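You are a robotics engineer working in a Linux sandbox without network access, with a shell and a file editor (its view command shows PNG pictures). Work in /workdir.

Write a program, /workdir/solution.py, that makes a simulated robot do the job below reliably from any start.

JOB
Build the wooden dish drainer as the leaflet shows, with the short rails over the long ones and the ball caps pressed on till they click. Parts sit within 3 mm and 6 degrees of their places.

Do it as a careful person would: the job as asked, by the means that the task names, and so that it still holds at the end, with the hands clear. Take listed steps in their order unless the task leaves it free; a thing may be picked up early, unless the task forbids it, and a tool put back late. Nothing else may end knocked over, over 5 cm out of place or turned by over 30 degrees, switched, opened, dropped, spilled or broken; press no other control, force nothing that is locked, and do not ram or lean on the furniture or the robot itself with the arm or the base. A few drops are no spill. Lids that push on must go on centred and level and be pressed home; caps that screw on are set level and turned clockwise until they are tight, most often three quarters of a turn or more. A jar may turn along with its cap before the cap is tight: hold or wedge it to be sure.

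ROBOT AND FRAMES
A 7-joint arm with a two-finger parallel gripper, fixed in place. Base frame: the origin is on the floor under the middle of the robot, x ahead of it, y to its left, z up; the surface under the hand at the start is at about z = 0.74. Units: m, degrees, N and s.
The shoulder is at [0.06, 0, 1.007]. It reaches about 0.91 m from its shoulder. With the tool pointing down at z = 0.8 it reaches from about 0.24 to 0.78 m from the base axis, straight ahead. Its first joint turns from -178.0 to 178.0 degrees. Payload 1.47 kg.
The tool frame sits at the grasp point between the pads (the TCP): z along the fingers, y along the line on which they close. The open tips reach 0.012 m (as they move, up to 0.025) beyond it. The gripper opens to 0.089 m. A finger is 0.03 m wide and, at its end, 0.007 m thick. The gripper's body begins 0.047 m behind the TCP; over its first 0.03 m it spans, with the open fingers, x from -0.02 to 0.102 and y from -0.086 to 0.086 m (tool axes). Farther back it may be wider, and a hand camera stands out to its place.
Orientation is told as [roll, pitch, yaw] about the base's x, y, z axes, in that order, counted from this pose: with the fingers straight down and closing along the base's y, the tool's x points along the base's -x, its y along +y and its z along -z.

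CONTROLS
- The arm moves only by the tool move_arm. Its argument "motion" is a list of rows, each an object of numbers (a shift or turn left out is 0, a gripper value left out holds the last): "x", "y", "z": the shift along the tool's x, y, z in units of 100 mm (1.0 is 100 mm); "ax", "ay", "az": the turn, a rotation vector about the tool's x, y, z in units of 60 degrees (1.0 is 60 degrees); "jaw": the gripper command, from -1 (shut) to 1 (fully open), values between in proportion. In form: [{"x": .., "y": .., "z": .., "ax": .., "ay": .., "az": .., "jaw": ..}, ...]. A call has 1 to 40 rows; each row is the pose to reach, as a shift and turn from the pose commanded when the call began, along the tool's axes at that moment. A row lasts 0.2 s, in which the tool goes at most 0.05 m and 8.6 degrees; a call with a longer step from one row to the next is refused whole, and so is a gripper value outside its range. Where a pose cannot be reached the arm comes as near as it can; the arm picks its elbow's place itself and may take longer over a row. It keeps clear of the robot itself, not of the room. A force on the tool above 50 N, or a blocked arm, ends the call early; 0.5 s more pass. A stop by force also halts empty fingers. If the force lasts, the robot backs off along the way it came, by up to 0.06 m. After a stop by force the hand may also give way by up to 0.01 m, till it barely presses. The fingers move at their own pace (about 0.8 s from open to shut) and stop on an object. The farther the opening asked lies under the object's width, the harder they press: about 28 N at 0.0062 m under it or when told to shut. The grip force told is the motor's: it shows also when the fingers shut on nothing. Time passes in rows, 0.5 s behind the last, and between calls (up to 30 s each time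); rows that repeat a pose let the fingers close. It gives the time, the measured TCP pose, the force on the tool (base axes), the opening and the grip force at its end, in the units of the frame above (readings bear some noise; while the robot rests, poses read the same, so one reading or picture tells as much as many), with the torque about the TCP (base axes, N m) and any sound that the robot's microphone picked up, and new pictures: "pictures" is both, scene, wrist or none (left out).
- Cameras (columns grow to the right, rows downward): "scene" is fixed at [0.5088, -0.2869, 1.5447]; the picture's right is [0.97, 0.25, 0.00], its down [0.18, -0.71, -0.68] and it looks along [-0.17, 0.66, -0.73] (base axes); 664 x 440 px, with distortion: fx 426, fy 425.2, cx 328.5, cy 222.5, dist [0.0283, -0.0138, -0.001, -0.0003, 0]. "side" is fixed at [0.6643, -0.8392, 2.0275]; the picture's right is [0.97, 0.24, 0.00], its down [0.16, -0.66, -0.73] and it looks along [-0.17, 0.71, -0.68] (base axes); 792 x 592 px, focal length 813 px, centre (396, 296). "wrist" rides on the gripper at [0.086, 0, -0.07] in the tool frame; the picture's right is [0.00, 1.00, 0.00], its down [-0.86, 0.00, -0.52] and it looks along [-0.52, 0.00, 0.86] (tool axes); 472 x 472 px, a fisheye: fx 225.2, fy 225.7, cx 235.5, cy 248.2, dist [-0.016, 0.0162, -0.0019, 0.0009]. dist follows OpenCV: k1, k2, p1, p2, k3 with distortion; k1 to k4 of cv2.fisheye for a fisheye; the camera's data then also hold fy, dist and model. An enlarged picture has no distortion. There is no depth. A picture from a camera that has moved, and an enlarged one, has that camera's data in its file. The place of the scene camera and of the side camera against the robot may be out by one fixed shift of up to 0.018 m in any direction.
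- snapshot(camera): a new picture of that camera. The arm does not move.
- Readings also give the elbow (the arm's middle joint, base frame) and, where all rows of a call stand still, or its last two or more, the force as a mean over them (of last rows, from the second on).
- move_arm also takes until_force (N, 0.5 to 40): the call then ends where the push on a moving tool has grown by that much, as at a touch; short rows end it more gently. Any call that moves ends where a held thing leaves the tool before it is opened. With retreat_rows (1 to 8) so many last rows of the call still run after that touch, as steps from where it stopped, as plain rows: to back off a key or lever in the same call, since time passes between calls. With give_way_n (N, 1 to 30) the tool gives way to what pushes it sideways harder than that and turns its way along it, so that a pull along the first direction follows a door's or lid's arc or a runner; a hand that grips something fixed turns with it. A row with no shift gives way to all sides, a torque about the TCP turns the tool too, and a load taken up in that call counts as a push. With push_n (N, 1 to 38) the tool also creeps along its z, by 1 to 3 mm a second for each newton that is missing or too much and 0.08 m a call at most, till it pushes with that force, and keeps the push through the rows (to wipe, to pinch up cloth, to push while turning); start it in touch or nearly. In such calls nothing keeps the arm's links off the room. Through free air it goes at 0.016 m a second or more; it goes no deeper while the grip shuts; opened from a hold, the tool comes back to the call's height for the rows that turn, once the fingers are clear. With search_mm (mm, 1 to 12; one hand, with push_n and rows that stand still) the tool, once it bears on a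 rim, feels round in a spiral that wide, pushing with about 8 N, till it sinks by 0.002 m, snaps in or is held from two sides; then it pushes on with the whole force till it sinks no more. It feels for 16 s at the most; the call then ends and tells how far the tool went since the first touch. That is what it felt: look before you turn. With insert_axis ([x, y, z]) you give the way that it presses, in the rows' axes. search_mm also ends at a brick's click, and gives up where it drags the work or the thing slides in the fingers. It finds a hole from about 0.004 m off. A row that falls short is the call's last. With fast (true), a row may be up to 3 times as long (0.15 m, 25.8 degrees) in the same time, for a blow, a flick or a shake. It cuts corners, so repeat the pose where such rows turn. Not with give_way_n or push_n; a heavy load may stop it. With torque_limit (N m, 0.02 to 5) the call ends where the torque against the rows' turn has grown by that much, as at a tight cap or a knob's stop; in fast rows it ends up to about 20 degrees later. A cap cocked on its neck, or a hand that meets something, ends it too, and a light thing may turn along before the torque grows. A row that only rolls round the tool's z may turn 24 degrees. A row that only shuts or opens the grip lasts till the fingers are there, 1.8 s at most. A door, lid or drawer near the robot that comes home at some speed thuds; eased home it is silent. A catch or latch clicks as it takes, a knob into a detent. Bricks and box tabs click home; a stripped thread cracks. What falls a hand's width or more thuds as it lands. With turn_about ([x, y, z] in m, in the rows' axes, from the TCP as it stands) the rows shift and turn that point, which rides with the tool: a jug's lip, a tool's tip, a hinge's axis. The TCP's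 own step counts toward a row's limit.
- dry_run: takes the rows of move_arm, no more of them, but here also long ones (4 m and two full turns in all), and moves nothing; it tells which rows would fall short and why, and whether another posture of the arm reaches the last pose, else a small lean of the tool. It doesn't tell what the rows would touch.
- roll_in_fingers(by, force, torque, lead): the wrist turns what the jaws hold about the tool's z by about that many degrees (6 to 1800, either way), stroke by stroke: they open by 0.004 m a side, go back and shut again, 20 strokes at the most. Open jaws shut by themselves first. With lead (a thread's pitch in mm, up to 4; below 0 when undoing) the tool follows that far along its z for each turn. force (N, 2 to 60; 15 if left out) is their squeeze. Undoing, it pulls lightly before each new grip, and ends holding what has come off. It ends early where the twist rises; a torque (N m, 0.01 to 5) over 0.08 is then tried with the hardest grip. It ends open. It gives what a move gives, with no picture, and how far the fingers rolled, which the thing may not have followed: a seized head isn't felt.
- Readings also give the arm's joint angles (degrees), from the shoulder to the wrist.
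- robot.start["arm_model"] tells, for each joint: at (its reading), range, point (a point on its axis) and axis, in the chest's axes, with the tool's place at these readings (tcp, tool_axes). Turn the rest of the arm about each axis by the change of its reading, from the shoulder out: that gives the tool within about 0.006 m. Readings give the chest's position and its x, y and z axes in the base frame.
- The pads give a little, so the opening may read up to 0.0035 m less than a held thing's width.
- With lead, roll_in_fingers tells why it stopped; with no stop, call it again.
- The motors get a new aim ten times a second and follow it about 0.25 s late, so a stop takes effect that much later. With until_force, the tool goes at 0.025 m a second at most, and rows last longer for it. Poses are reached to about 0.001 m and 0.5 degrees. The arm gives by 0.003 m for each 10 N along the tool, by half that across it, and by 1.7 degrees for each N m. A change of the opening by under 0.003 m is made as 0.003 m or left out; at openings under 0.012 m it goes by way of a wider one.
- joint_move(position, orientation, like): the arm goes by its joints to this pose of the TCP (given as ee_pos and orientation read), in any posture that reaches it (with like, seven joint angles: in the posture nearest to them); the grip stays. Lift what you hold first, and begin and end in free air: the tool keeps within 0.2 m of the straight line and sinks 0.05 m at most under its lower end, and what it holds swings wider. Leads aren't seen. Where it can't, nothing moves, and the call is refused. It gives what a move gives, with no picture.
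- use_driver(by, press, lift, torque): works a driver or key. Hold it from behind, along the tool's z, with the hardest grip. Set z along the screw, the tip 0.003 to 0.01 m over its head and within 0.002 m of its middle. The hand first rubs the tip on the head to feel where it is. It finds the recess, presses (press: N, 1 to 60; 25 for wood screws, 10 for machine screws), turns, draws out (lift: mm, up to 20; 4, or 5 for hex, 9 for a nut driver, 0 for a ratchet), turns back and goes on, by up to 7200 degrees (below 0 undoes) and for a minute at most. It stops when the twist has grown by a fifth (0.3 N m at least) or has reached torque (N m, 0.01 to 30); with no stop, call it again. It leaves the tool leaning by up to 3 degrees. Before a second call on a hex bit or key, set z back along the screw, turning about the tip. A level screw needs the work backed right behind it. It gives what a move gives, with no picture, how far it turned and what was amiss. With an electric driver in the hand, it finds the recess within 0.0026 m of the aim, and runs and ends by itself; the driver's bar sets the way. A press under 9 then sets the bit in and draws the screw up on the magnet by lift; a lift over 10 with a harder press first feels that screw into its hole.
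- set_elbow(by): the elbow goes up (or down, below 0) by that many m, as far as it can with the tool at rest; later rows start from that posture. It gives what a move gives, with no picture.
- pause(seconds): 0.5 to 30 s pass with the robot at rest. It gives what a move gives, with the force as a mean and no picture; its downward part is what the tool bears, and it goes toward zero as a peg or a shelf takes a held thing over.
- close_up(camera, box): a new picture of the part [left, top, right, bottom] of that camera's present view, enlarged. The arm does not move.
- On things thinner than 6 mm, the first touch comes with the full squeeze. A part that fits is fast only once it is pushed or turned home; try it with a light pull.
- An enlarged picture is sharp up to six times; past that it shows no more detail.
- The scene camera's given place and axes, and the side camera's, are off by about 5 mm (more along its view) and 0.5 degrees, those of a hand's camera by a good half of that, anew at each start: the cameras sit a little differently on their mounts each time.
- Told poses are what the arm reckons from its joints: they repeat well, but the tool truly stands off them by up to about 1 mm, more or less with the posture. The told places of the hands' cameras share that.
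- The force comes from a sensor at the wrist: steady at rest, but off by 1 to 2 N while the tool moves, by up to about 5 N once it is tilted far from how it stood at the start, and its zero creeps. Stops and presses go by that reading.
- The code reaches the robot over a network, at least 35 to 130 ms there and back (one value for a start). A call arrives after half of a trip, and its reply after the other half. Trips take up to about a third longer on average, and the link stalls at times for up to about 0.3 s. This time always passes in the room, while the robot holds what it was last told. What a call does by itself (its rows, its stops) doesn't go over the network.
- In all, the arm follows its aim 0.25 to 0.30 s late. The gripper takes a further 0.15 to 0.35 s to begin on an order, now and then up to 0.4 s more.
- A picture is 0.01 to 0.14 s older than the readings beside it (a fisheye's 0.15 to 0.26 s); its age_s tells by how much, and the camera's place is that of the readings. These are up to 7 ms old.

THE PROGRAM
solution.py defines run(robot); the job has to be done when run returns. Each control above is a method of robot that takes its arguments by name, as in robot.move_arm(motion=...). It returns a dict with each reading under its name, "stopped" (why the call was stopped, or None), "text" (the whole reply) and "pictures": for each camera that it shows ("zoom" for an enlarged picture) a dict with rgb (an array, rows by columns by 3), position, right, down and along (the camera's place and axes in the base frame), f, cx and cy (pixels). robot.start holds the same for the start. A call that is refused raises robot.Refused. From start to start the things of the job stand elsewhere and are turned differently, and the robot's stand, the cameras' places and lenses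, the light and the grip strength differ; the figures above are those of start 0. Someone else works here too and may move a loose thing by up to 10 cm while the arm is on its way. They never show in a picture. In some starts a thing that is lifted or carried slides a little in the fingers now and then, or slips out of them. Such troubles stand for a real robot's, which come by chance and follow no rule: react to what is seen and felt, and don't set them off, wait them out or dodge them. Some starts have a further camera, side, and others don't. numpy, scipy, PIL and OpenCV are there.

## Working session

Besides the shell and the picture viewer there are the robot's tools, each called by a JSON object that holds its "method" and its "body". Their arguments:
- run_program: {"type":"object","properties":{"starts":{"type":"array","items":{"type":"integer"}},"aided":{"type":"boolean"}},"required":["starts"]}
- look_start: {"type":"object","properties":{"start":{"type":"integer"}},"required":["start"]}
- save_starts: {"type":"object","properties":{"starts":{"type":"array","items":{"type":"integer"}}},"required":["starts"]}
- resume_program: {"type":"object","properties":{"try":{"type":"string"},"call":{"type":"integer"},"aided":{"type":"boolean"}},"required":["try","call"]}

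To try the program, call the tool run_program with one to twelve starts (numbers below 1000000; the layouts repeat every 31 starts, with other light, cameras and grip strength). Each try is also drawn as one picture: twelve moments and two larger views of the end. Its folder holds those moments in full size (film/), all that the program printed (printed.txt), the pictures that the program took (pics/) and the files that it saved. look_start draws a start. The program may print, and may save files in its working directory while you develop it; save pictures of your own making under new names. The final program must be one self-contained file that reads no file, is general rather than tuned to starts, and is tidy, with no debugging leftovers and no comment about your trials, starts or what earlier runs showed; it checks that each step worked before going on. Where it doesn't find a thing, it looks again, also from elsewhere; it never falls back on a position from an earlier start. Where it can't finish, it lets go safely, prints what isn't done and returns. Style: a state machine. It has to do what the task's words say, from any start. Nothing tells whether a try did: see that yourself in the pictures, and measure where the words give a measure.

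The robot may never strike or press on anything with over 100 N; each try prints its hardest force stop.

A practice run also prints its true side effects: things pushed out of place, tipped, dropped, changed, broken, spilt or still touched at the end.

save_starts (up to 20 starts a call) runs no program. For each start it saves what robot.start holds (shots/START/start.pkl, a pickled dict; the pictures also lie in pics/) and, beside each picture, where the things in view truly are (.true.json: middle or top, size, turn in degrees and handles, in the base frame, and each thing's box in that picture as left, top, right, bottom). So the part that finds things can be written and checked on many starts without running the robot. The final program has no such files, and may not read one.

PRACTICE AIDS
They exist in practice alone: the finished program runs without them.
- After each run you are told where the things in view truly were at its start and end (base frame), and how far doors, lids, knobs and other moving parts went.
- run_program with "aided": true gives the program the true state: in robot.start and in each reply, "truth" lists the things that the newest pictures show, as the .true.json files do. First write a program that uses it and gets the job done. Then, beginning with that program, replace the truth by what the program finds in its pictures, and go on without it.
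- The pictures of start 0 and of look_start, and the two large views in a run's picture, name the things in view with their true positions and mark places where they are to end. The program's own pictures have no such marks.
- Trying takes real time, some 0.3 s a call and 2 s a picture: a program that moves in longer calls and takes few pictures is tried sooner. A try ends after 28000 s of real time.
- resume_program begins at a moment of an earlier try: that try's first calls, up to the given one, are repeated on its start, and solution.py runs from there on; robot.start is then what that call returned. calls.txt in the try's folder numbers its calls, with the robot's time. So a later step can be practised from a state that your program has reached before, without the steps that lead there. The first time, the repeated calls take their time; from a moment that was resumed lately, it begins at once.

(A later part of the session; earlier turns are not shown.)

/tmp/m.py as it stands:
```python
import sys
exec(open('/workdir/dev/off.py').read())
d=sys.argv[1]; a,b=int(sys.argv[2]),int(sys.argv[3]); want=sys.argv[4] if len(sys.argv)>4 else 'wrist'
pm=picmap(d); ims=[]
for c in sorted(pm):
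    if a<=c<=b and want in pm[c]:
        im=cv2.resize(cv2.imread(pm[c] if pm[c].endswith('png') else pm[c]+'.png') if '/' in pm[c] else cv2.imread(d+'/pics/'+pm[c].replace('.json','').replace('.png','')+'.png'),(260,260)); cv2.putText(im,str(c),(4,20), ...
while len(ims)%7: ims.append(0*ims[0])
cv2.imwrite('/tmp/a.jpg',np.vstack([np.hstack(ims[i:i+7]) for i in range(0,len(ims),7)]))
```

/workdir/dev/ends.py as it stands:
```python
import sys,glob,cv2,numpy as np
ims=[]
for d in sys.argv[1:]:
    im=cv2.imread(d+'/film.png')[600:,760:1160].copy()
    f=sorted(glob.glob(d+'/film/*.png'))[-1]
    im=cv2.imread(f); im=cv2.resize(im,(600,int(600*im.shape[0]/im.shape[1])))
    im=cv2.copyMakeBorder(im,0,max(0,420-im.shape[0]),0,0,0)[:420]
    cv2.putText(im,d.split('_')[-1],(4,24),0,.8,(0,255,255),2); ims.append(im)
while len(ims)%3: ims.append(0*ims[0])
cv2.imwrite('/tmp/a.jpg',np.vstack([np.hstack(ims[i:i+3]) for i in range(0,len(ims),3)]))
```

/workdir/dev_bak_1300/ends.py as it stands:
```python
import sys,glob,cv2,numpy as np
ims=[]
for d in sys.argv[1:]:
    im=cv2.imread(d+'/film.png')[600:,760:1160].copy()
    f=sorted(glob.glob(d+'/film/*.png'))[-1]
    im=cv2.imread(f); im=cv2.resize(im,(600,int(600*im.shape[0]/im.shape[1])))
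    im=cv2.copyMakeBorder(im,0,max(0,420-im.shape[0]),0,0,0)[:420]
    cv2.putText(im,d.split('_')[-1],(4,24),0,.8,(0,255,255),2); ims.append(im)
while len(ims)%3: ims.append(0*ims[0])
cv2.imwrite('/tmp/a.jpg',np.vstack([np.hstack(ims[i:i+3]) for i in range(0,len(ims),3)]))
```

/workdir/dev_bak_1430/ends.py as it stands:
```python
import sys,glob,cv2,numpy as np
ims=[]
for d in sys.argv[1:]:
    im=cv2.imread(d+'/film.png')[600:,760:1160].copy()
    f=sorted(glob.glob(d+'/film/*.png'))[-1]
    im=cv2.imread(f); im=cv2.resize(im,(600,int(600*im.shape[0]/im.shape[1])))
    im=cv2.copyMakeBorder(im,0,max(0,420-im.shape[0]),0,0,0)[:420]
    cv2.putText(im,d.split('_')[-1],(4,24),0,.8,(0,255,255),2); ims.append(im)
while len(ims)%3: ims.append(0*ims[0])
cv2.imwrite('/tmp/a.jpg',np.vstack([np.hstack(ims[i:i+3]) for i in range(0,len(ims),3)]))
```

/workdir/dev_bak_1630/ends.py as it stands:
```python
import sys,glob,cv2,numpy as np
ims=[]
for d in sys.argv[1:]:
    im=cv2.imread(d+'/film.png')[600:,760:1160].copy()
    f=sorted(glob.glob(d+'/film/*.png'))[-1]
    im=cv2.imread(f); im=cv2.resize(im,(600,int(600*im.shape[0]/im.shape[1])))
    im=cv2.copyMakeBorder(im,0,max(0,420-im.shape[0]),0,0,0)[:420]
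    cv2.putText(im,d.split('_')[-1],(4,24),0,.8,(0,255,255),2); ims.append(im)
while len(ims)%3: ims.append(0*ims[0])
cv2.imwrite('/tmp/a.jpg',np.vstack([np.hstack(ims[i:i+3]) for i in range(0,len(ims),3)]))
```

View /tmp/a.jpg

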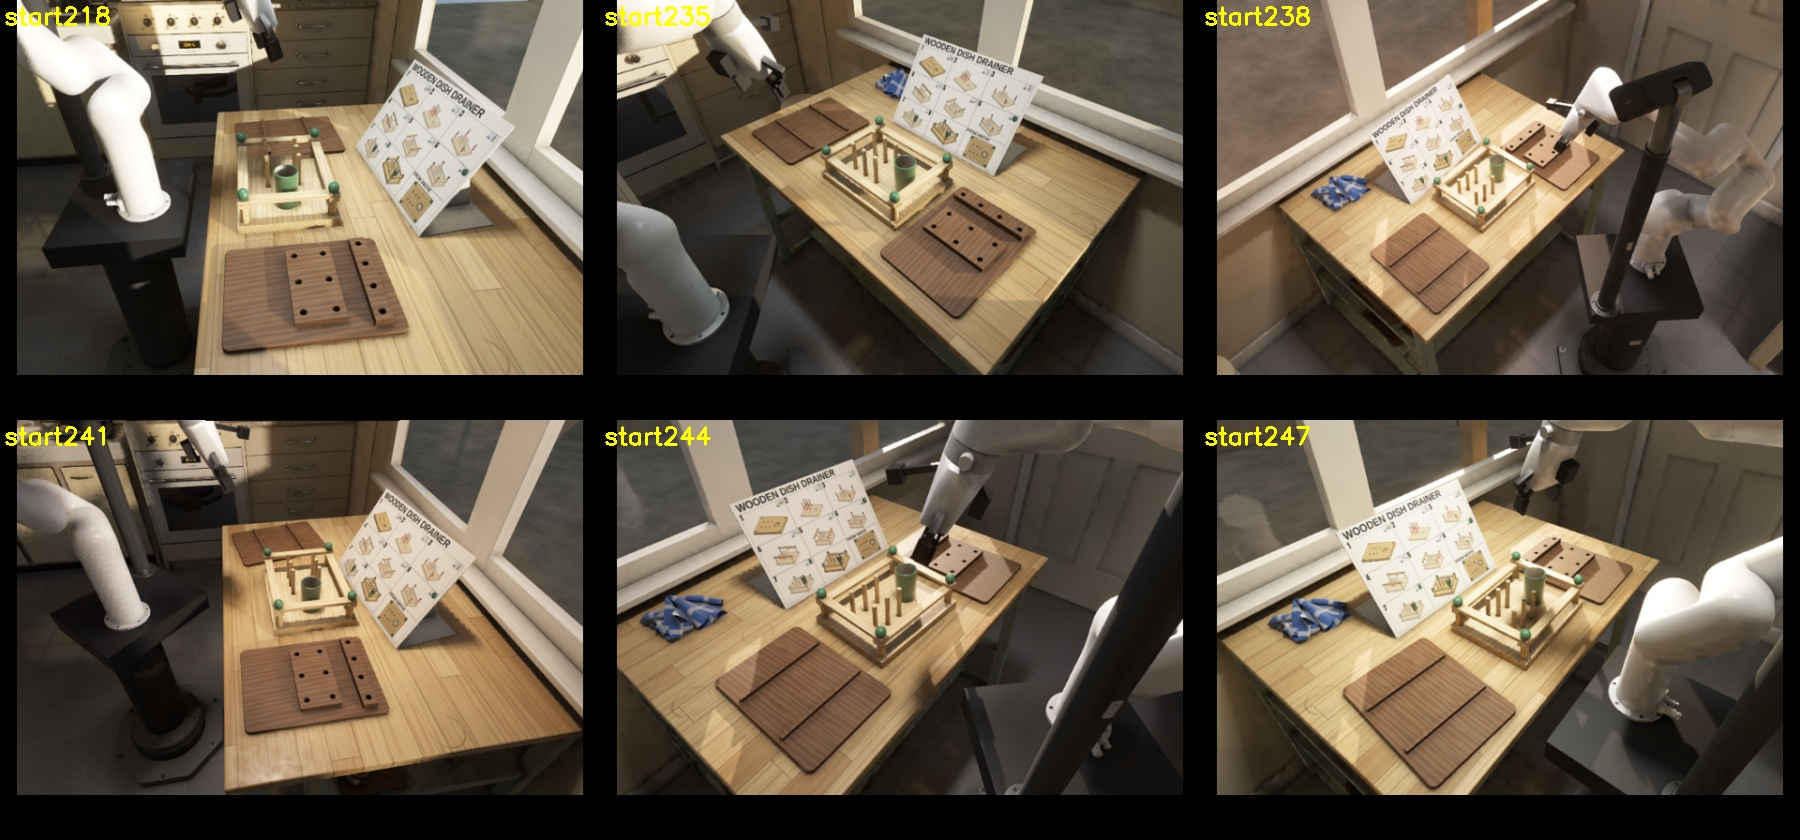

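{"method": "run_program", "body": {"starts": [221,224,227,230,233,236]}}

```text
start 221: the program ran to its end; ended at 953 s after 536 calls; force stops 0; side effects: none; picture: runs/059_start221/film.png
truly, at the start (base frame, m): drilled drainer board middle [0.437, 0.092, 0.752], turned -86.0 degrees; plate peg middle [0.41, -0.145, 0.807], turned -90.0 degrees; plate peg middle [0.41, -0.215, 0.807], turned -90.0 degrees; plate peg middle [0.41, -0.285, 0.807], turned -90.0 degrees; plate peg middle [0.47, -0.145, 0.807], turned -90.0 degrees; plate peg middle [0.47, -0.215, 0.807], turned -90.0 degrees; plate peg middle [0.47, -0.285, 0.807], turned -90.0 degrees; corner post middle [0.55, -0.128, 0.8], turned -90.0 degrees; corner post middle [0.55, -0.186, 0.8], turned -90.0 degrees; corner post middle [0.55, -0.244, 0.8], turned -90.0 degrees; corner post middle [0.55, -0.302, 0.8], turned -90.0 degrees; long rail middle [0.434, 0.522, 0.767], turned -9.0 degrees; short rail middle [0.426, 0.466, 0.767], turned -9.0 degrees; long rail middle [0.417, 0.411, 0.767], turned -9.0 degrees; short rail middle [0.408, 0.356, 0.767], turned -9.0 degrees; cutlery pot middle [0.343, -0.219, 0.807], turned -54.0 degrees
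truly, at the end (base frame, m): drilled drainer board middle [0.437, 0.092, 0.752], turned -86.0 degrees; plate peg middle [0.47, 0.182, 0.801], turned -71.0 degrees; plate peg middle [0.477, 0.095, 0.801], turned -11.0 degrees; plate peg middle [0.393, 0.132, 0.801], turned 5.0 degrees; plate peg middle [0.473, 0.139, 0.801], turned -11.0 degrees; plate peg middle [0.39, 0.176, 0.801], turned -26.0 degrees; plate peg middle [0.396, 0.089, 0.801], turned 5.0 degrees; corner post middle [0.528, 0.231, 0.794], turned 5.0 degrees; corner post middle [0.549, -0.032, 0.794], turned -41.0 degrees; corner post middle [0.325, 0.215, 0.794], turned 94.0 degrees; corner post middle [0.345, -0.048, 0.794], turned -71.0 degrees; long rail middle [0.336, 0.084, 0.815], turned -86.0 degrees; short rail middle [0.447, -0.04, 0.825], turned 4.0 degrees; long rail middle [0.539, 0.1, 0.815], turned -86.0 degrees; short rail middle [0.426, 0.223, 0.825], turned 5.0 degrees; cutlery pot middle [0.442, 0.02, 0.801], turned -95.0 degrees
The dish drainer is built.

start 224: the program ran to its end; ended at 1225 s after 618 calls; force stops 0; side effects: none; picture: runs/059_start224/film.png
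truly, at the start (base frame, m): drilled drainer board middle [0.474, 0.413, 0.752], turned -49.0 degrees; plate peg middle [0.605, 0.187, 0.807], turned -45.0 degrees; plate peg middle [0.654, 0.138, 0.807], turned -45.0 degrees; plate peg middle [0.704, 0.088, 0.807], turned -45.0 degrees; plate peg middle [0.647, 0.23, 0.807], turned -45.0 degrees; plate peg middle [0.697, 0.18, 0.807], turned -45.0 degrees; plate peg middle [0.746, 0.131, 0.807], turned -45.0 degrees; corner post middle [0.692, 0.298, 0.8], turned -45.0 degrees; corner post middle [0.733, 0.257, 0.8], turned -45.0 degrees; corner post middle [0.774, 0.216, 0.8], turned -45.0 degrees; corner post middle [0.815, 0.175, 0.8], turned -45.0 degrees; long rail middle [0.17, 0.682, 0.767], turned 41.0 degrees; short rail middle [0.207, 0.64, 0.767], turned 41.0 degrees; long rail middle [0.243, 0.597, 0.767], turned 41.0 degrees; short rail middle [0.28, 0.555, 0.767], turned 41.0 degrees; cutlery pot middle [0.633, 0.032, 0.807], turned -45.0 degrees
truly, at the end (base frame, m): drilled drainer board middle [0.474, 0.413, 0.752], turned -49.0 degrees; plate peg middle [0.476, 0.472, 0.801], turned 40.0 degrees; plate peg middle [0.386, 0.453, 0.801], turned -4.0 degrees; plate peg middle [0.444, 0.387, 0.801], turned 41.0 degrees; plate peg middle [0.447, 0.506, 0.801], turned -4.0 degrees; plate peg middle [0.505, 0.439, 0.801], turned 40.0 degrees; plate peg middle [0.415, 0.42, 0.801], turned -27.0 degrees; corner post middle [0.466, 0.58, 0.794], turned 73.0 degrees; corner post middle [0.638, 0.38, 0.794], turned -18.0 degrees; corner post middle [0.311, 0.446, 0.794], turned -50.0 degrees; corner post middle [0.483, 0.246, 0.794], turned 145.0 degrees; long rail middle [0.397, 0.347, 0.815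], turned 131.0 degrees; short rail middle [0.561, 0.313, 0.825], turned 41.0 degrees; long rail middle [0.552, 0.48, 0.815], turned -49.0 degrees; short rail middle [0.388, 0.513, 0.825], turned 41.0 degrees; cutlery pot middle [0.521, 0.358, 0.801], turned -95.0 degrees
The dish drainer is built.

start 227: the program ran to its end; ended at 2216 s after 1096 calls; force stops 0; side effects: none; picture: runs/059_start227/film.png
truly, at the start (base frame, m): drilled drainer board middle [0.531, 0.138, 0.752], turned -98.0 degrees; plate peg middle [0.46, -0.095, 0.807], turned -90.0 degrees; plate peg middle [0.46, -0.165, 0.807], turned -90.0 degrees; plate peg middle [0.46, -0.235, 0.807], turned -90.0 degrees; plate peg middle [0.52, -0.095, 0.807], turned -90.0 degrees; plate peg middle [0.52, -0.165, 0.807], turned -90.0 degrees; plate peg middle [0.52, -0.235, 0.807], turned -90.0 degrees; corner post middle [0.6, -0.078, 0.8], turned -90.0 degrees; corner post middle [0.6, -0.136, 0.8], turned -90.0 degrees; corner post middle [0.6, -0.194, 0.8], turned -90.0 degrees; corner post middle [0.6, -0.252, 0.8], turned -90.0 degrees; long rail middle [0.505, 0.591, 0.767], turned -11.0 degrees; short rail middle [0.494, 0.536, 0.767], turned -11.0 degrees; long rail middle [0.484, 0.481, 0.767], turned -11.0 degrees; short rail middle [0.473, 0.426, 0.767], turned -11.0 degrees; cutlery pot middle [0.37, -0.225, 0.807], turned -90.0 degrees
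truly, at the end (base frame, m): drilled drainer board middle [0.531, 0.138, 0.752], turned -98.0 degrees; plate peg middle [0.577, 0.175, 0.801], turned -24.0 degrees; plate peg middle [0.504, 0.231, 0.801], turned -53.0 degrees; plate peg middle [0.491, 0.144, 0.801], turned -8.0 degrees; plate peg middle [0.583, 0.219, 0.801], turned -50.0 degrees; plate peg middle [0.571, 0.132, 0.801], turned -23.0 degrees; plate peg middle [0.497, 0.187, 0.801], turned -7.0 degrees; corner post middle [0.651, 0.254, 0.794], turned 9.0 degrees; corner post middle [0.613, -0.007, 0.794], turned -23.0 degrees; corner post middle [0.449, 0.283, 0.794], turned 85.0 degrees; corner post middle [0.411, 0.022, 0.794], turned -53.0 degrees; long rail middle [0.43, 0.152, 0.815], turned 82.0 degrees; short rail middle [0.512, 0.007, 0.825], turned 172.0 degrees; long rail middle [0.633, 0.124, 0.815], turned -98.0 degrees; short rail middle [0.55, 0.269, 0.825], turned -8.0 degrees; cutlery pot middle [0.521, 0.067, 0.801], turned 21.0 degrees
The dish drainer is built.

start 230: the program ran to its end; ended at 837 s after 473 calls; force stops 0; side effects: none; picture: runs/059_start230/film.png
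truly, at the start (base frame, m): drilled drainer board middle [0.51, 0.0, 0.752], turned -90.0 degrees; plate peg middle [0.46, -0.245, 0.807], turned -90.0 degrees; plate peg middle [0.46, -0.315, 0.807], turned -90.0 degrees; plate peg middle [0.46, -0.385, 0.807], turned -90.0 degrees; plate peg middle [0.52, -0.245, 0.807], turned -90.0 degrees; plate peg middle [0.52, -0.315, 0.807], turned -90.0 degrees; plate peg middle [0.52, -0.385, 0.807], turned -90.0 degrees; corner post middle [0.6, -0.228, 0.8], turned -90.0 degrees; corner post middle [0.6, -0.286, 0.8], turned -90.0 degrees; corner post middle [0.6, -0.344, 0.8], turned -90.0 degrees; corner post middle [0.6, -0.402, 0.8], turned -90.0 degrees; long rail middle [0.475, 0.406, 0.767], turned 8.0 degrees; short rail middle [0.483, 0.351, 0.767], turned 8.0 degrees; long rail middle [0.491, 0.295, 0.767], turned 8.0 degrees; short rail middle [0.499, 0.24, 0.767], turned 8.0 degrees; cutlery pot middle [0.37, -0.375, 0.807], turned -90.0 degrees
truly, at the end (base frame, m): drilled drainer board middle [0.51, 0.0, 0.752], turned -90.0 degrees; plate peg middle [0.55, 0.044, 0.801], turned 0.0 degrees; plate peg middle [0.47, 0.088, 0.801], turned -30.0 degrees; plate peg middle [0.47, 0.0, 0.801], turned 0.0 degrees; plate peg middle [0.55, 0.088, 0.801], turned -45.0 degrees; plate peg middle [0.55, 0.0, 0.801], turned 0.0 degrees; plate peg middle [0.47, 0.044, 0.801], turned 0.0 degrees; corner post middle [0.612, 0.132, 0.794], turned 1.0 degrees; corner post middle [0.612, -0.132, 0.794], turned -30.0 degrees; corner post middle [0.408, 0.132, 0.794], turned 1.0 degrees; corner post middle [0.408, -0.132, 0.794], turned -75.0 degrees; long rail middle [0.409, 0.0, 0.815], turned -90.0 degrees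; short rail middle [0.51, -0.133, 0.825], turned 0.0 degrees; long rail middle [0.613, 0.0, 0.815], turned -90.0 degrees; short rail middle [0.51, 0.132, 0.825], turned 0.0 degrees; cutlery pot middle [0.509, -0.072, 0.801], turned -135.0 degrees
The dish drainer is built.

start 233: the program ran to its end; ended at 863 s after 484 calls; force stops 0; side effects: none; picture: runs/059_start233/film.png
truly, at the start (base frame, m): drilled drainer board middle [0.488, 0.05, 0.752], turned -92.0 degrees; plate peg middle [0.41, -0.195, 0.807], turned -90.0 degrees; plate peg middle [0.41, -0.265, 0.807], turned -90.0 degrees; plate peg middle [0.41, -0.335, 0.807], turned -90.0 degrees; plate peg middle [0.47, -0.195, 0.807], turned -90.0 degrees; plate peg middle [0.47, -0.265, 0.807], turned -90.0 degrees; plate peg middle [0.47, -0.335, 0.807], turned -90.0 degrees; corner post middle [0.55, -0.178, 0.8], turned -90.0 degrees; corner post middle [0.55, -0.236, 0.8], turned -90.0 degrees; corner post middle [0.55, -0.294, 0.8], turned -90.0 degrees; corner post middle [0.55, -0.352, 0.8], turned -90.0 degrees; long rail middle [0.465, 0.49, 0.767], turned 2.0 degrees; short rail middle [0.467, 0.434, 0.767], turned 2.0 degrees; long rail middle [0.468, 0.378, 0.767], turned 2.0 degrees; short rail middle [0.47, 0.322, 0.767], turned 2.0 degrees; cutlery pot middle [0.347, -0.276, 0.807], turned 13.0 degrees
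truly, at the end (base frame, m): drilled drainer board middle [0.488, 0.05, 0.752], turned -92.0 degrees; plate peg middle [0.529, 0.093, 0.801], turned -2.0 degrees; plate peg middle [0.45, 0.139, 0.801], turned -77.0 degrees; plate peg middle [0.448, 0.051, 0.801], turned 13.0 degrees; plate peg middle [0.53, 0.137, 0.801], turned -47.0 degrees; plate peg middle [0.528, 0.049, 0.801], turned -2.0 degrees; plate peg middle [0.449, 0.095, 0.801], turned -1.0 degrees; corner post middle [0.594, 0.179, 0.794], turned 29.0 degrees; corner post middle [0.586, -0.085, 0.794], turned -32.0 degrees; corner post middle [0.39, 0.185, 0.794], turned 89.0 degrees; corner post middle [0.382, -0.079, 0.794], turned -76.0 degrees; long rail middle [0.387, 0.054, 0.815], turned -92.0 degrees; short rail middle [0.485, -0.082, 0.825], turned -2.0 degrees; long rail middle [0.591, 0.047, 0.815], turned -92.0 degrees; short rail middle [0.492, 0.182, 0.825], turned -2.0 degrees; cutlery pot middle [0.485, -0.021, 0.801], turned -34.0 degrees
The dish drainer is built.

start 236: the program ran to its end; ended at 968 s after 522 calls; force stops 0; side effects: none; picture: runs/059_start236/film.png
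truly, at the start (base frame, m): drilled drainer board middle [0.519, 0.017, 0.752], turned -86.0 degrees; plate peg middle [0.46, -0.245, 0.807], turned -90.0 degrees; plate peg middle [0.46, -0.315, 0.807], turned -90.0 degrees; plate peg middle [0.46, -0.385, 0.807], turned -90.0 degrees; plate peg middle [0.52, -0.245, 0.807], turned -90.0 degrees; plate peg middle [0.52, -0.315, 0.807], turned -90.0 degrees; plate peg middle [0.52, -0.385, 0.807], turned -90.0 degrees; corner post middle [0.6, -0.228, 0.8], turned -90.0 degrees; corner post middle [0.6, -0.286, 0.8], turned -90.0 degrees; corner post middle [0.6, -0.344, 0.8], turned -90.0 degrees; corner post middle [0.6, -0.402, 0.8], turned -90.0 degrees; long rail middle [0.479, 0.409, 0.767], turned 5.0 degrees; short rail middle [0.484, 0.353, 0.767], turned 5.0 degrees; long rail middle [0.489, 0.297, 0.767], turned 5.0 degrees; short rail middle [0.494, 0.241, 0.767], turned 5.0 degrees; cutlery pot middle [0.37, -0.375, 0.807], turned -90.0 degrees
truly, at the end (base frame, m): drilled drainer board middle [0.519, 0.017, 0.752], turned -86.0 degrees; plate peg middle [0.556, 0.064, 0.801], turned 4.0 degrees; plate peg middle [0.472, 0.102, 0.801], turned -26.0 degrees; plate peg middle [0.479, 0.014, 0.801], turned -101.0 degrees; plate peg middle [0.552, 0.108, 0.801], turned -40.0 degrees; plate peg middle [0.559, 0.02, 0.801], turned -116.0 degrees; plate peg middle [0.476, 0.058, 0.801], turned 4.0 degrees; corner post middle [0.612, 0.156, 0.794], turned 4.0 degrees; corner post middle [0.63, -0.107, 0.794], turned -24.0 degrees; corner post middle [0.408, 0.142, 0.794], turned 4.0 degrees; corner post middle [0.427, -0.122, 0.794], turned -71.0 degrees; long rail middle [0.417, 0.011, 0.815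], turned -86.0 degrees; short rail middle [0.528, -0.115, 0.825], turned 4.0 degrees; long rail middle [0.621, 0.025, 0.815], turned -86.0 degrees; short rail middle [0.51, 0.149, 0.825], turned 4.0 degrees; cutlery pot middle [0.523, -0.054, 0.801], turned -131.0 degrees
The dish drainer is built.
```

```bash
cd /workdir; for r in runs/059_start*; do echo $r $(grep pause $r/calls.txt | cut -d' ' -f1 | tr '\n' ' '); done; python3 dev/ends.py runs/059_start*
```

```text
runs/059_start221 440 454
runs/059_start224 100 101 285 286
runs/059_start227 359 430 461 484 579 630 651
runs/059_start230
runs/059_start233
runs/059_start236 473 474
```

View /workdir/runs/059_start227/film.png

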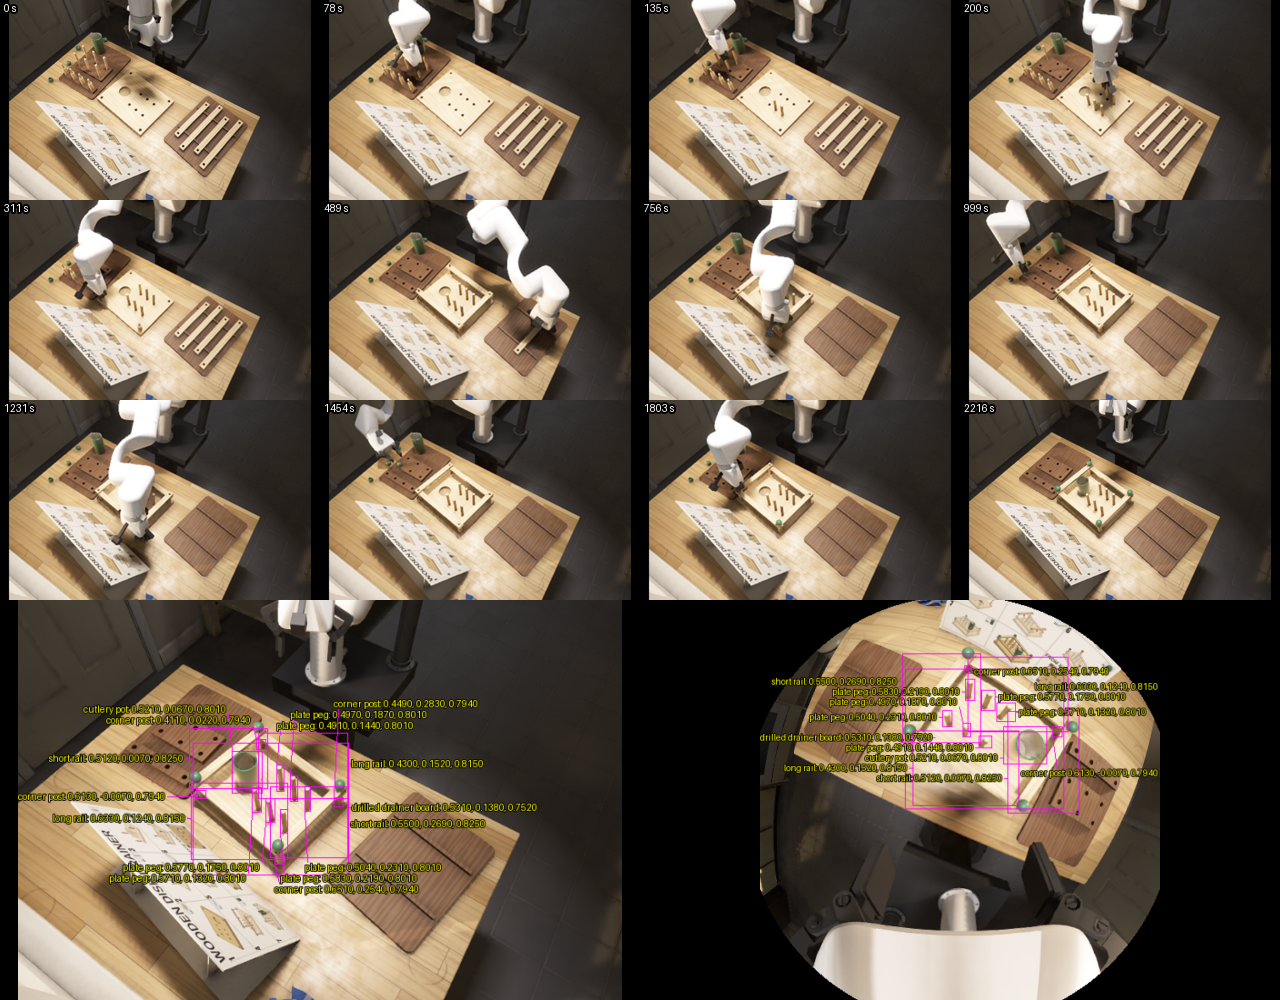

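```bash
cd /workdir && cp /tmp/a.jpg /tmp/ends059.jpg; cat > /tmp/calls.py <<'E'
import itertools,sys
L=[l.split() for l in open(sys.argv[1]+'/calls.txt')][int(sys.argv[2]):int(sys.argv[3])]
out=[]
for k,g in itertools.groupby(L,key=lambda l:{'snapshot':'S','close_up':'S','move_arm':'m','set_elbow':'m','pause':'PAUSE','joint_move':'J'}[l[3]]):
    g=list(g); out.append((f"{g[0][0]}:" if k!='m' else '')+f"{k}{len(g)}")
print(' '.join(out))
E
python3 /tmp/calls.py runs/059_start227 300 1096; python3 /tmp/m.py runs/059_start227 305 600
```

```text
m2 303:S3 m1 307:S2 m2 311:S2 m2 315:S2 m2 319:S2 m5 326:S3 m30 359:PAUSE1 m2 362:S2 m1 365:S2 m1 368:S2 m2 372:S2 m10 384:S2 m1 387:S2 m3 392:S2 m1 395:S2 m5 402:S3 m25 430:PAUSE1 m2 433:S3 m25 461:PAUSE1 m2 464:S3 m17 484:PAUSE1 m2 487:S1 m1 489:S1 m1 491:S1 m1 493:S2 m1 496:S2 m1 499:S2 m1 502:S2 m10 514:S2 m1 517:S2 m1 520:S2 m1 523:S2 m10 535:S2 m1 538:S2 m1 541:S2 m1 544:S2 m5 551:S3 m25 579:PAUSE1 m6 586:S2 m1 589:S2 m1 592:S2 m1 595:S2 m5 602:S3 m25 630:PAUSE1 m2 633:S3 m15 651:PAUSE1 m2 654:S1 m1 656:S1 m1 658:S1 m2 661:S2 m1 664:S2 m2 668:S2 m15 685:S2 m1 688:S2 m1 691:S2 m1 694:S3 m9 706:S2 m1 709:S2 m1 712:S2 m2 716:S2 m1 719:S2 m10 731:S2 m1 734:S2 m1 737:S2 m1 740:S2 m10 752:S2 m2 756:S2 m1 759:S2 m1 762:S2 m5 769:S3 m18 790:S2 m1 793:S2 m1 796:S2 m1 799:S2 m11 812:S2 m2 816:S2 m1 819:S2 m2 823:S2 m10 835:S2 m1 838:S2 m1 841:S2 m2 845:S2 m10 857:S2 m2 861:S2 m1 864:S2 m2 868:S2 m11 881:S2 m1 884:S2 m1 887:S2 m2 891:S2 m5 898:S3 m20 921:S1 m1 923:S1 m2 926:S1 m1 928:S2 m2 932:S2 m1 935:S2 m1 938:S2 m5 945:S3 m19 967:S1 m1 969:S1 m1 971:S1 m1 973:S2 m2 977:S2 m2 981:S2 m1 984:S2 m10 996:S2 m1 999:S2 m1 1002:S2 m2 1006:S2 m10 1018:S2 m1 1021:S2 m1 1024:S2 m2 1028:S2 m5 1035:S3 m24 1062:S2 m1 1065:S2 m1 1068:S2 m2 1072:S2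 m5 1079:S3 m5 1087:S2 m1 1090:S1 m1 1092:S1 m1 1094:S1 m2
```

View /tmp/a.jpg

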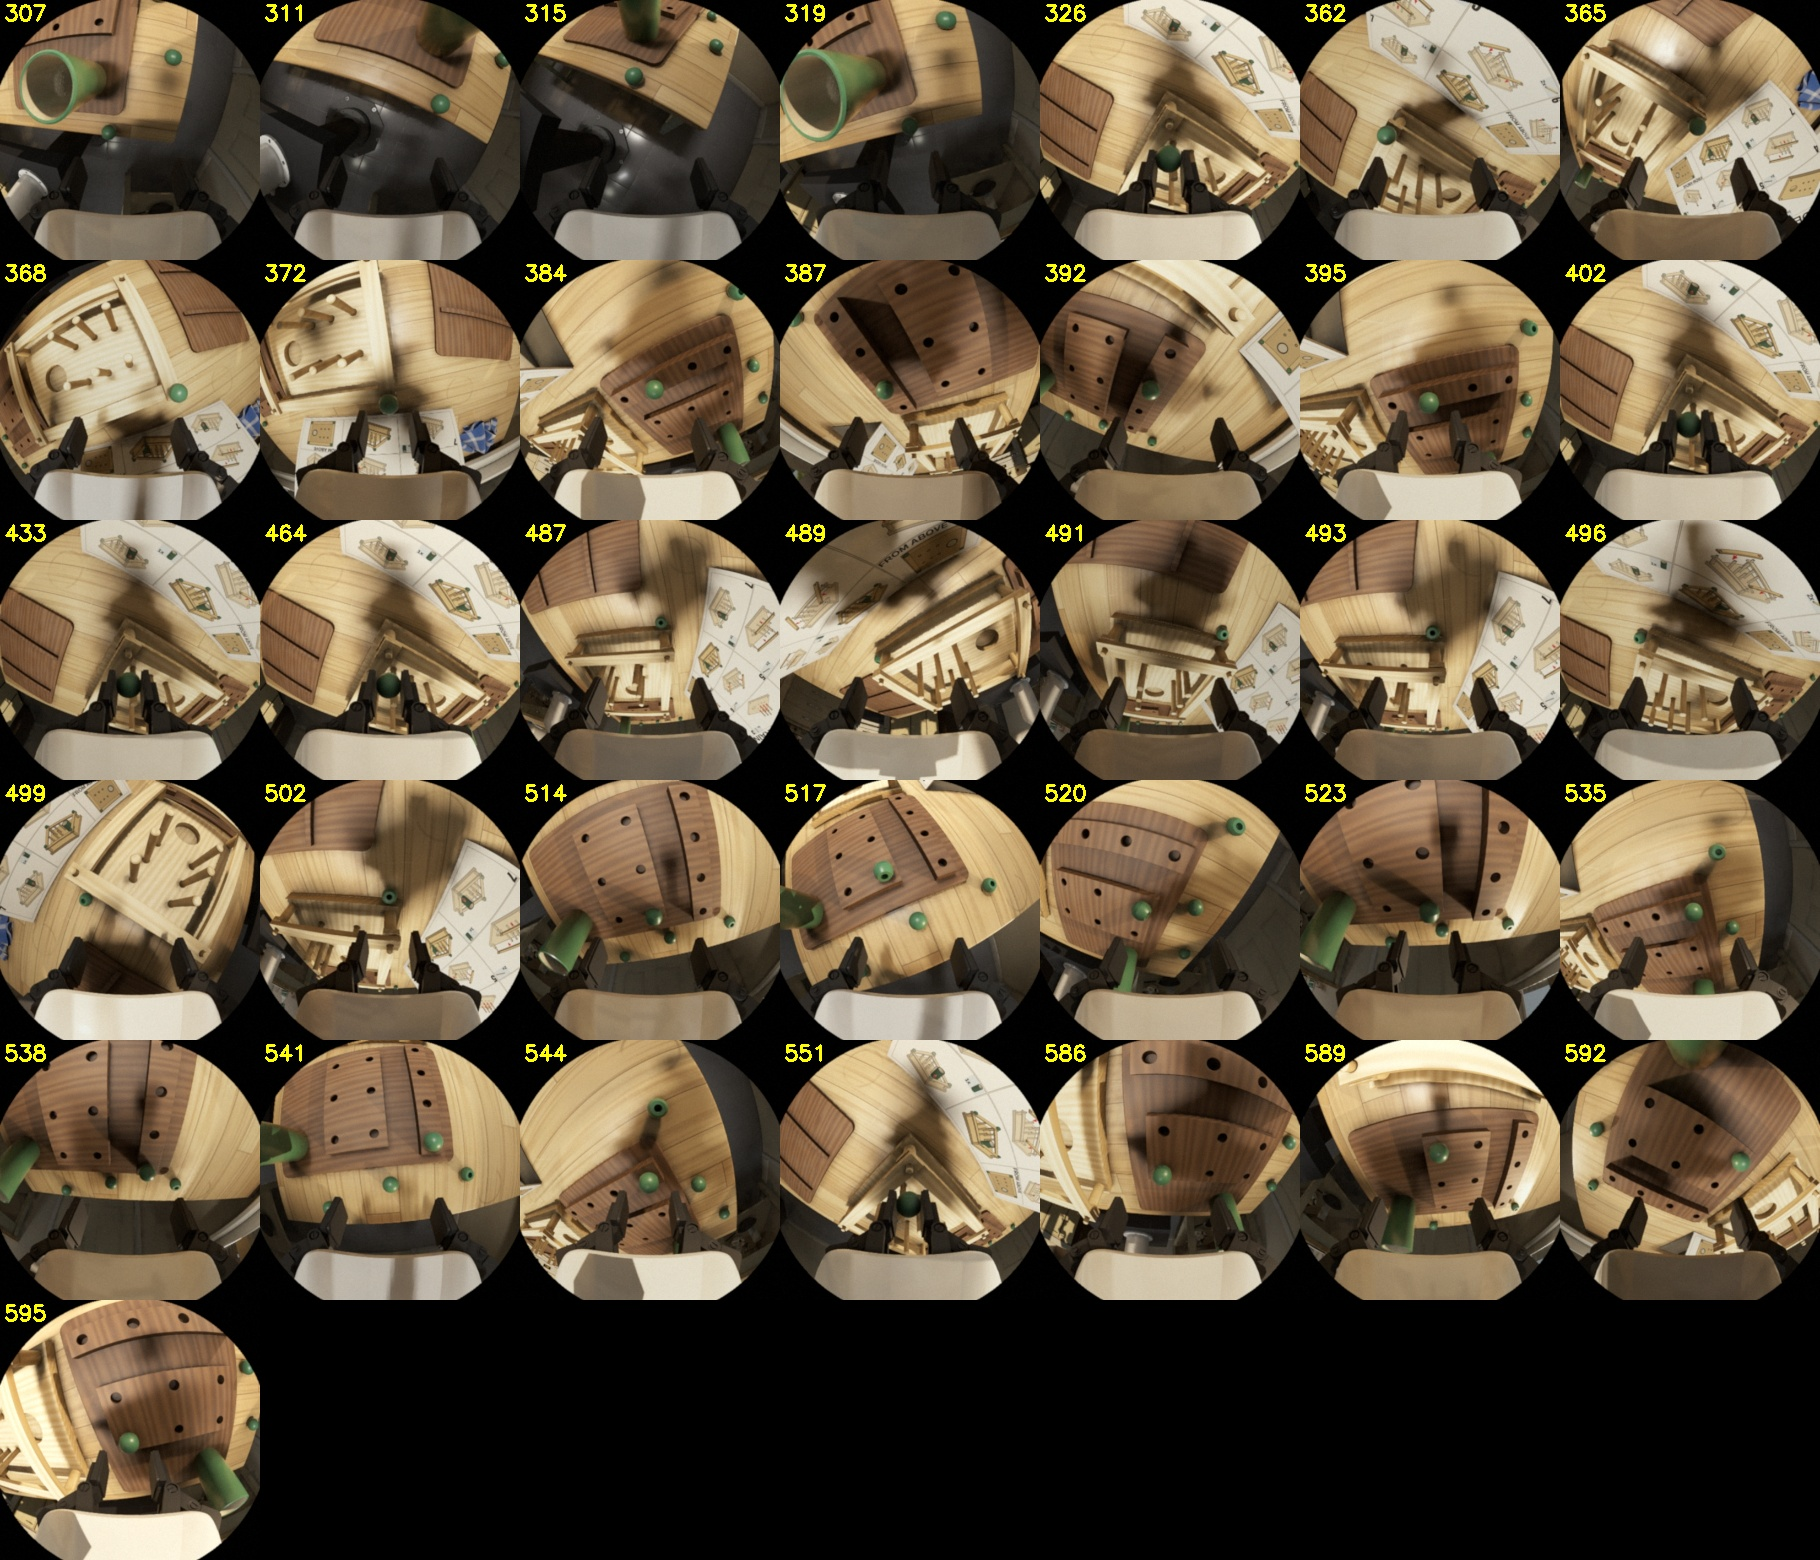

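```bash
cd /workdir && sed -n '/def placing_pose/,/def plan_rest/p' dev/s6_pilot.py | head -70; grep -n "def aligned" -A22 dev/s6_pilot.py;  grep -n "def is_ready" -A12 dev/s6_pilot.py; cat dev/s4_arm.py | sed -n '/^class Arm/,$p'
```

```text
    def placing_pose(self, goal):
        """The tool pose that puts the load, as it sits in the hand now, at `goal`; or None."""
        kind = self.load.kind
        cloud, relief = self.cloud(kind.width, kind.opening), self.world.relief(self.load)
        tools = [goal @ spin @ self.grip.inverse() for spin in kind.spins]
        costs = [self.cost(tool, cloud, relief, 0.055) for tool in tools]
        return tools[np.argmin(costs)] if np.isfinite(min(costs)) else None

    def pressing_pose(self, cap):
        """The most upright tool pose that sets the shut finger tips on a cap."""
        cloud, relief = self.cloud(0.0), self.world.relief(cap)
        options = [self.best_hold(CAP, cap.pose, grasp, cloud, relief, 0.04) for grasp in CAP.presses]
        return min(options, key=lambda option: option[0] + angle_between(option[1].R[:, 2], -Z) / 5)[1]

    def aligned(self, goal):
        """The tool pose, nearest the present one, that puts the load at `goal`."""
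        spin = (goal.inverse() @ self.arm.pose @ self.grip).yaw
        spin = spin if self.load.kind.is_round else 180 * round(spin / 180)
        return goal @ Pose(R=turn(Z, spin)) @ self.grip.inverse()

    def is_ready(self, goal):
        """Whether only a small turn of the tool is left to line the load up with `goal`."""
        return self.arm.pose.gap_to(self.aligned(goal))[1] < 4

    def route(self, goal, cloud, relief):
        """Rows that swing the tool round the base to `goal`, over whatever stands between; or None.

        Right at its ends the way may graze the limit of the arm's reach.
        """
        start, end = self.arm.polar(self.arm.aim), self.arm.polar(goal)
        end[0] = start[0] + wrap(end[0] - start[0])
        t = np.linspace(0, 1, 31)[:, None]
        for pull in (0.0, 0.15, 0.4, 0.7, 1.0):
            path = start + t * (end - start)
            homing = pull * np.sin(np.pi * t).clip(0) ** 0.7
            path[:, 1:2] += homing * (0.46 - path[:, 1:2])
            path[:, 3:] *= 1 - homing ** 2
            floor = np.array([self.lifted(self.arm.from_polar(point), cloud, relief).p[2] for point in path])
            floor = np.minimum(np.maximum.accumulate(floor), np.maximum.accumulate(floor[::-1])[::-1])
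            path[:, 2] = np.maximum(floor, np.maximum(np.r_[floor[0], floor[:-1]], np.r_[floor[1:], floor[-1]]))
            path = np.vstack([start, path, end])
            poses = [self.arm.from_polar(point) for point in path]
            if all(self.arm.posture(pose).possible for pose in poses[3:-3]):
                return self._pace(path, poses)
        return None

    def _pace(self, path, poses):
        """Cuts a path into rows, starting and ending gently."""
        steps = np.array([a.gap_to(b) for a, b in zip(poses, poses[1:])]) / [0.03, 6.5]
        marks = np.r_[0, np.cumsum(steps.max(1) + 1e-6)]
        count = int(marks[-1]) + 3
        speed = np.minimum(1, np.minimum(np.arange(1, count + 1), np.arange(count, 0, -1)) / 2.5)
        times = np.cumsum(speed) / speed.sum() * marks[-1]
        return [self.arm.from_polar(point) for point in np.array([np.interp(times, marks, c) for c in path.T]).T]

    def travel(self, goal, gap=None):
        """Goes to the free air at or over a pose and comes to rest there, opening the fingers to `gap`.

        First the drift of the elbow is undone: at rest if that will do, or else by the joints, high over the table.
        """
        arm = self.arm
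        if arm.drift > 20:
            arm.raise_elbow()
        if arm.drift > 55 and not self.load:
            high = arm.overlook(bearing(arm.pose.p - arm.shoulder), 0.36)
            self._swing(high, None)
            with suppress(arm.robot.Refused):
                arm.jump(high)
        self._swing(goal, gap)

284:    def aligned(self, goal):
285-        """The tool pose, nearest the present one, that puts the load at `goal`."""
286-        spin = (goal.inverse() @ self.arm.pose @ self.grip).yaw
287-        spin = spin if self.load.kind.is_round else 180 * round(spin / 180)
288-        return goal @ Pose(R=turn(Z, spin)) @ self.grip.inverse()
289-
290-    def is_ready(self, goal):
291-        """Whether only a small turn of the tool is left to line the load up with `goal`."""
292-        return self.arm.pose.gap_to(self.aligned(goal))[1] < 4
293-
294-    def route(self, goal, cloud, relief):
295-        """Rows that swing the tool round the base to `goal`, over whatever stands between; or None.
296-
297-        Right at its ends the way may graze the limit of the arm's reach.
298-        """
299-        start, end = self.arm.polar(self.arm.aim), self.arm.polar(goal)
300-        end[0] = start[0] + wrap(end[0] - start[0])
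301-        t = np.linspace(0, 1, 31)[:, None]
302-        for pull in (0.0, 0.15, 0.4, 0.7, 1.0):
303-            path = start + t * (end - start)
304-            homing = pull * np.sin(np.pi * t).clip(0) ** 0.7
305-            path[:, 1:2] += homing * (0.46 - path[:, 1:2])
306-            path[:, 3:] *= 1 - homing ** 2
290:    def is_ready(self, goal):
291-        """Whether only a small turn of the tool is left to line the load up with `goal`."""
292-        return self.arm.pose.gap_to(self.aligned(goal))[1] < 4
293-
294-    def route(self, goal, cloud, relief):
295-        """Rows that swing the tool round the base to `goal`, over whatever stands between; or None.
296-
297-        Right at its ends the way may graze the limit of the arm's reach.
298-        """
299-        start, end = self.arm.polar(self.arm.aim), self.arm.polar(goal)
300-        end[0] = start[0] + wrap(end[0] - start[0])
301-        t = np.linspace(0, 1, 31)[:, None]
302-        for pull in (0.0, 0.15, 0.4, 0.7, 1.0):
class Arm:
    """Moves the tool in the base frame and keeps the latest readings."""

    def __init__(self, robot):
        self.robot = robot
        self.shoulder = np.array(robot.start["chest position"]) + robot.start["arm_model"]["point"][1]
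        self.jaw, self.clicked = 1.0, False
        self.read(robot.start)
        self.aim = self.pose

    def read(self, reply):
        turned = Rotation.from_euler("xyz", reply["orientation"], degrees=True).as_matrix()
        self.pose = Pose(reply["ee_pos"], turned @ POINTING_DOWN)
        self.force = np.array(reply.get("mean force", reply["wrist_force"]))
        self.gap = reply["finger_gap"]
        self.joints = np.array(reply["joint angles"])
        self.clicked |= any(sound in str(reply.get("heard")) for sound in ("snap", "click"))
        self.reply = reply

    def posture(self, pose):
        return Posture(self.shoulder, pose)

    def polar(self, pose):
        """A pose as bearing, radius, height, lean (two) and twist, all told from the shoulder's axis.

        The twist is counted the way round that the last joint has to turn.
        """
        out, roll = pose.p - self.shoulder, self.posture(pose).roll
        local = turn(Z, -bearing(out)) @ pose.R
        lean = unit(np.cross(-Z, local[:, 2])) * angle_between(-Z, local[:, 2])
        twist = bearing(Rotation.from_rotvec(-lean, degrees=True).apply(local[:, 0]))
        return np.array([bearing(out), np.hypot(*out[:2]), pose.p[2], *lean[:2], wrap(twist + roll) - roll])

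    def from_polar(self, polar):
        heading, radius, z, lean_x, lean_y, twist = polar
        lean = Rotation.from_rotvec([lean_x, lean_y, 0], degrees=True).as_matrix()
        return Pose(at_height(self.shoulder + radius * level(heading), z), turn(Z, heading) @ lean @ tool_axes(twist))

    def run(self, poses, **options):
        """Sends poses as rows. Returns why the arm stopped early, or None."""
        for first in range(0, len(poses), 40):
            batch, back = poses[first:first + 40], self.aim.inverse()
            rows = []
            for pose in batch:
                step = back @ pose
                values = np.r_[step.p * 10, Rotation.from_matrix(step.R).as_rotvec(degrees=True) / 60]
                rows.append(dict(zip(("x", "y", "z", "ax", "ay", "az"), values.tolist()), jaw=self.jaw))
            self.read(self.robot.move_arm(motion=rows, **options))
            stopped = self.reply["stopped"]
            if stopped and "on the row's line" in stopped:
                way = unit(batch[-1].p - self.aim.p)
                self.aim = Pose(self.aim.p + way * (way @ (self.pose.p - self.aim.p)), batch[-1].R)
            elif stopped or "push_n" in options or "give_way_n" in options:
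                self.aim = self.pose
            else:
                self.aim = batch[-1]
            if stopped:
                return stopped
        return None

    def resync(self):
        """At rest in free air: draws the reckoned aim to within the joints' play of the measured pose."""
        shift, swing = self.aim.p - self.pose.p, Rotation.from_matrix(self.pose.R.T @ self.aim.R).as_rotvec(True)
        self.aim = self.pose.nudged(np.r_[0, 0, 0, swing.clip(-0.15, 0.15)]).shifted(shift.clip(-0.0004, 0.0004))

    def line(self, goal, step=0.02, rest=0, **options):
        """A straight move in rows of at most `step`, then `rest` rows standing still."""
        distance, angle = self.aim.gap_to(goal)
        count = int(max(1, np.ceil(distance / step), np.ceil(angle / 5)))
        swing = Rotation.from_matrix(self.aim.R.T @ goal.R).as_rotvec()
        poses = [Pose(self.aim.p + t * (goal.p - self.aim.p), self.aim.R @ Rotation.from_rotvec(t * swing).as_matrix())
                 for t in np.arange(1, count + 1) / count]
        return self.run(poses + [goal] * rest, **options)

    def press(self, force, rows, **options):
        """Bears straight down with a steady force."""
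        return self.run([self.aim] * rows, push_n=force, insert_axis=(-self.aim.R[2]).tolist(), **options)

    def ease(self, idle):
        """Backs off till the force is back at `idle`, its reading in free air."""
        for _ in range(4):
            load = self.force - idle
            if np.linalg.norm(load) < 1.5:
                break
            self.line(self.aim.shifted(load * [0.00015, 0.00015, 0.0005]), 0.005, rest=2)
        self.resync()

    def set_gap(self, gap):
        self.jaw = float(np.clip(2 * gap / FULL_GAP - 1, -1, 1))

    def grip(self, gap):
        """Opens or shuts the fingers at rest."""
        self.set_gap(gap)
        self.run([self.aim] * 3)

    def wait(self, seconds):
        self.read(self.robot.pause(seconds=seconds))

    @property
    def drift(self):
        """How far the upper arm has rolled away from the elbow-up posture."""
        return abs(wrap(self.joints[2]))

    def raise_elbow(self):
        self.read(self.robot.set_elbow(by=0.3))
        self.resync()

    def overlook(self, heading, radius=0.40):
        """A pose high over the table."""
        return Pose(at_height(self.shoulder + radius * level(heading), 1.1), tool_axes(heading, 18))

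    def jump(self, goal):
        """Goes to a pose by the joints, into the elbow-up posture."""
        angles = Rotation.from_matrix(goal.R @ POINTING_DOWN).as_euler("xyz", degrees=True)
        heading, *_, twist = self.polar(goal)
        self.read(self.robot.joint_move(position=goal.p.tolist(), orientation=angles.tolist(),
                                        like=[float(heading), -15, 0, 115, 0, 65, float(-twist)]))
        self.aim = self.pose if self.reply["stopped"] else goal
```

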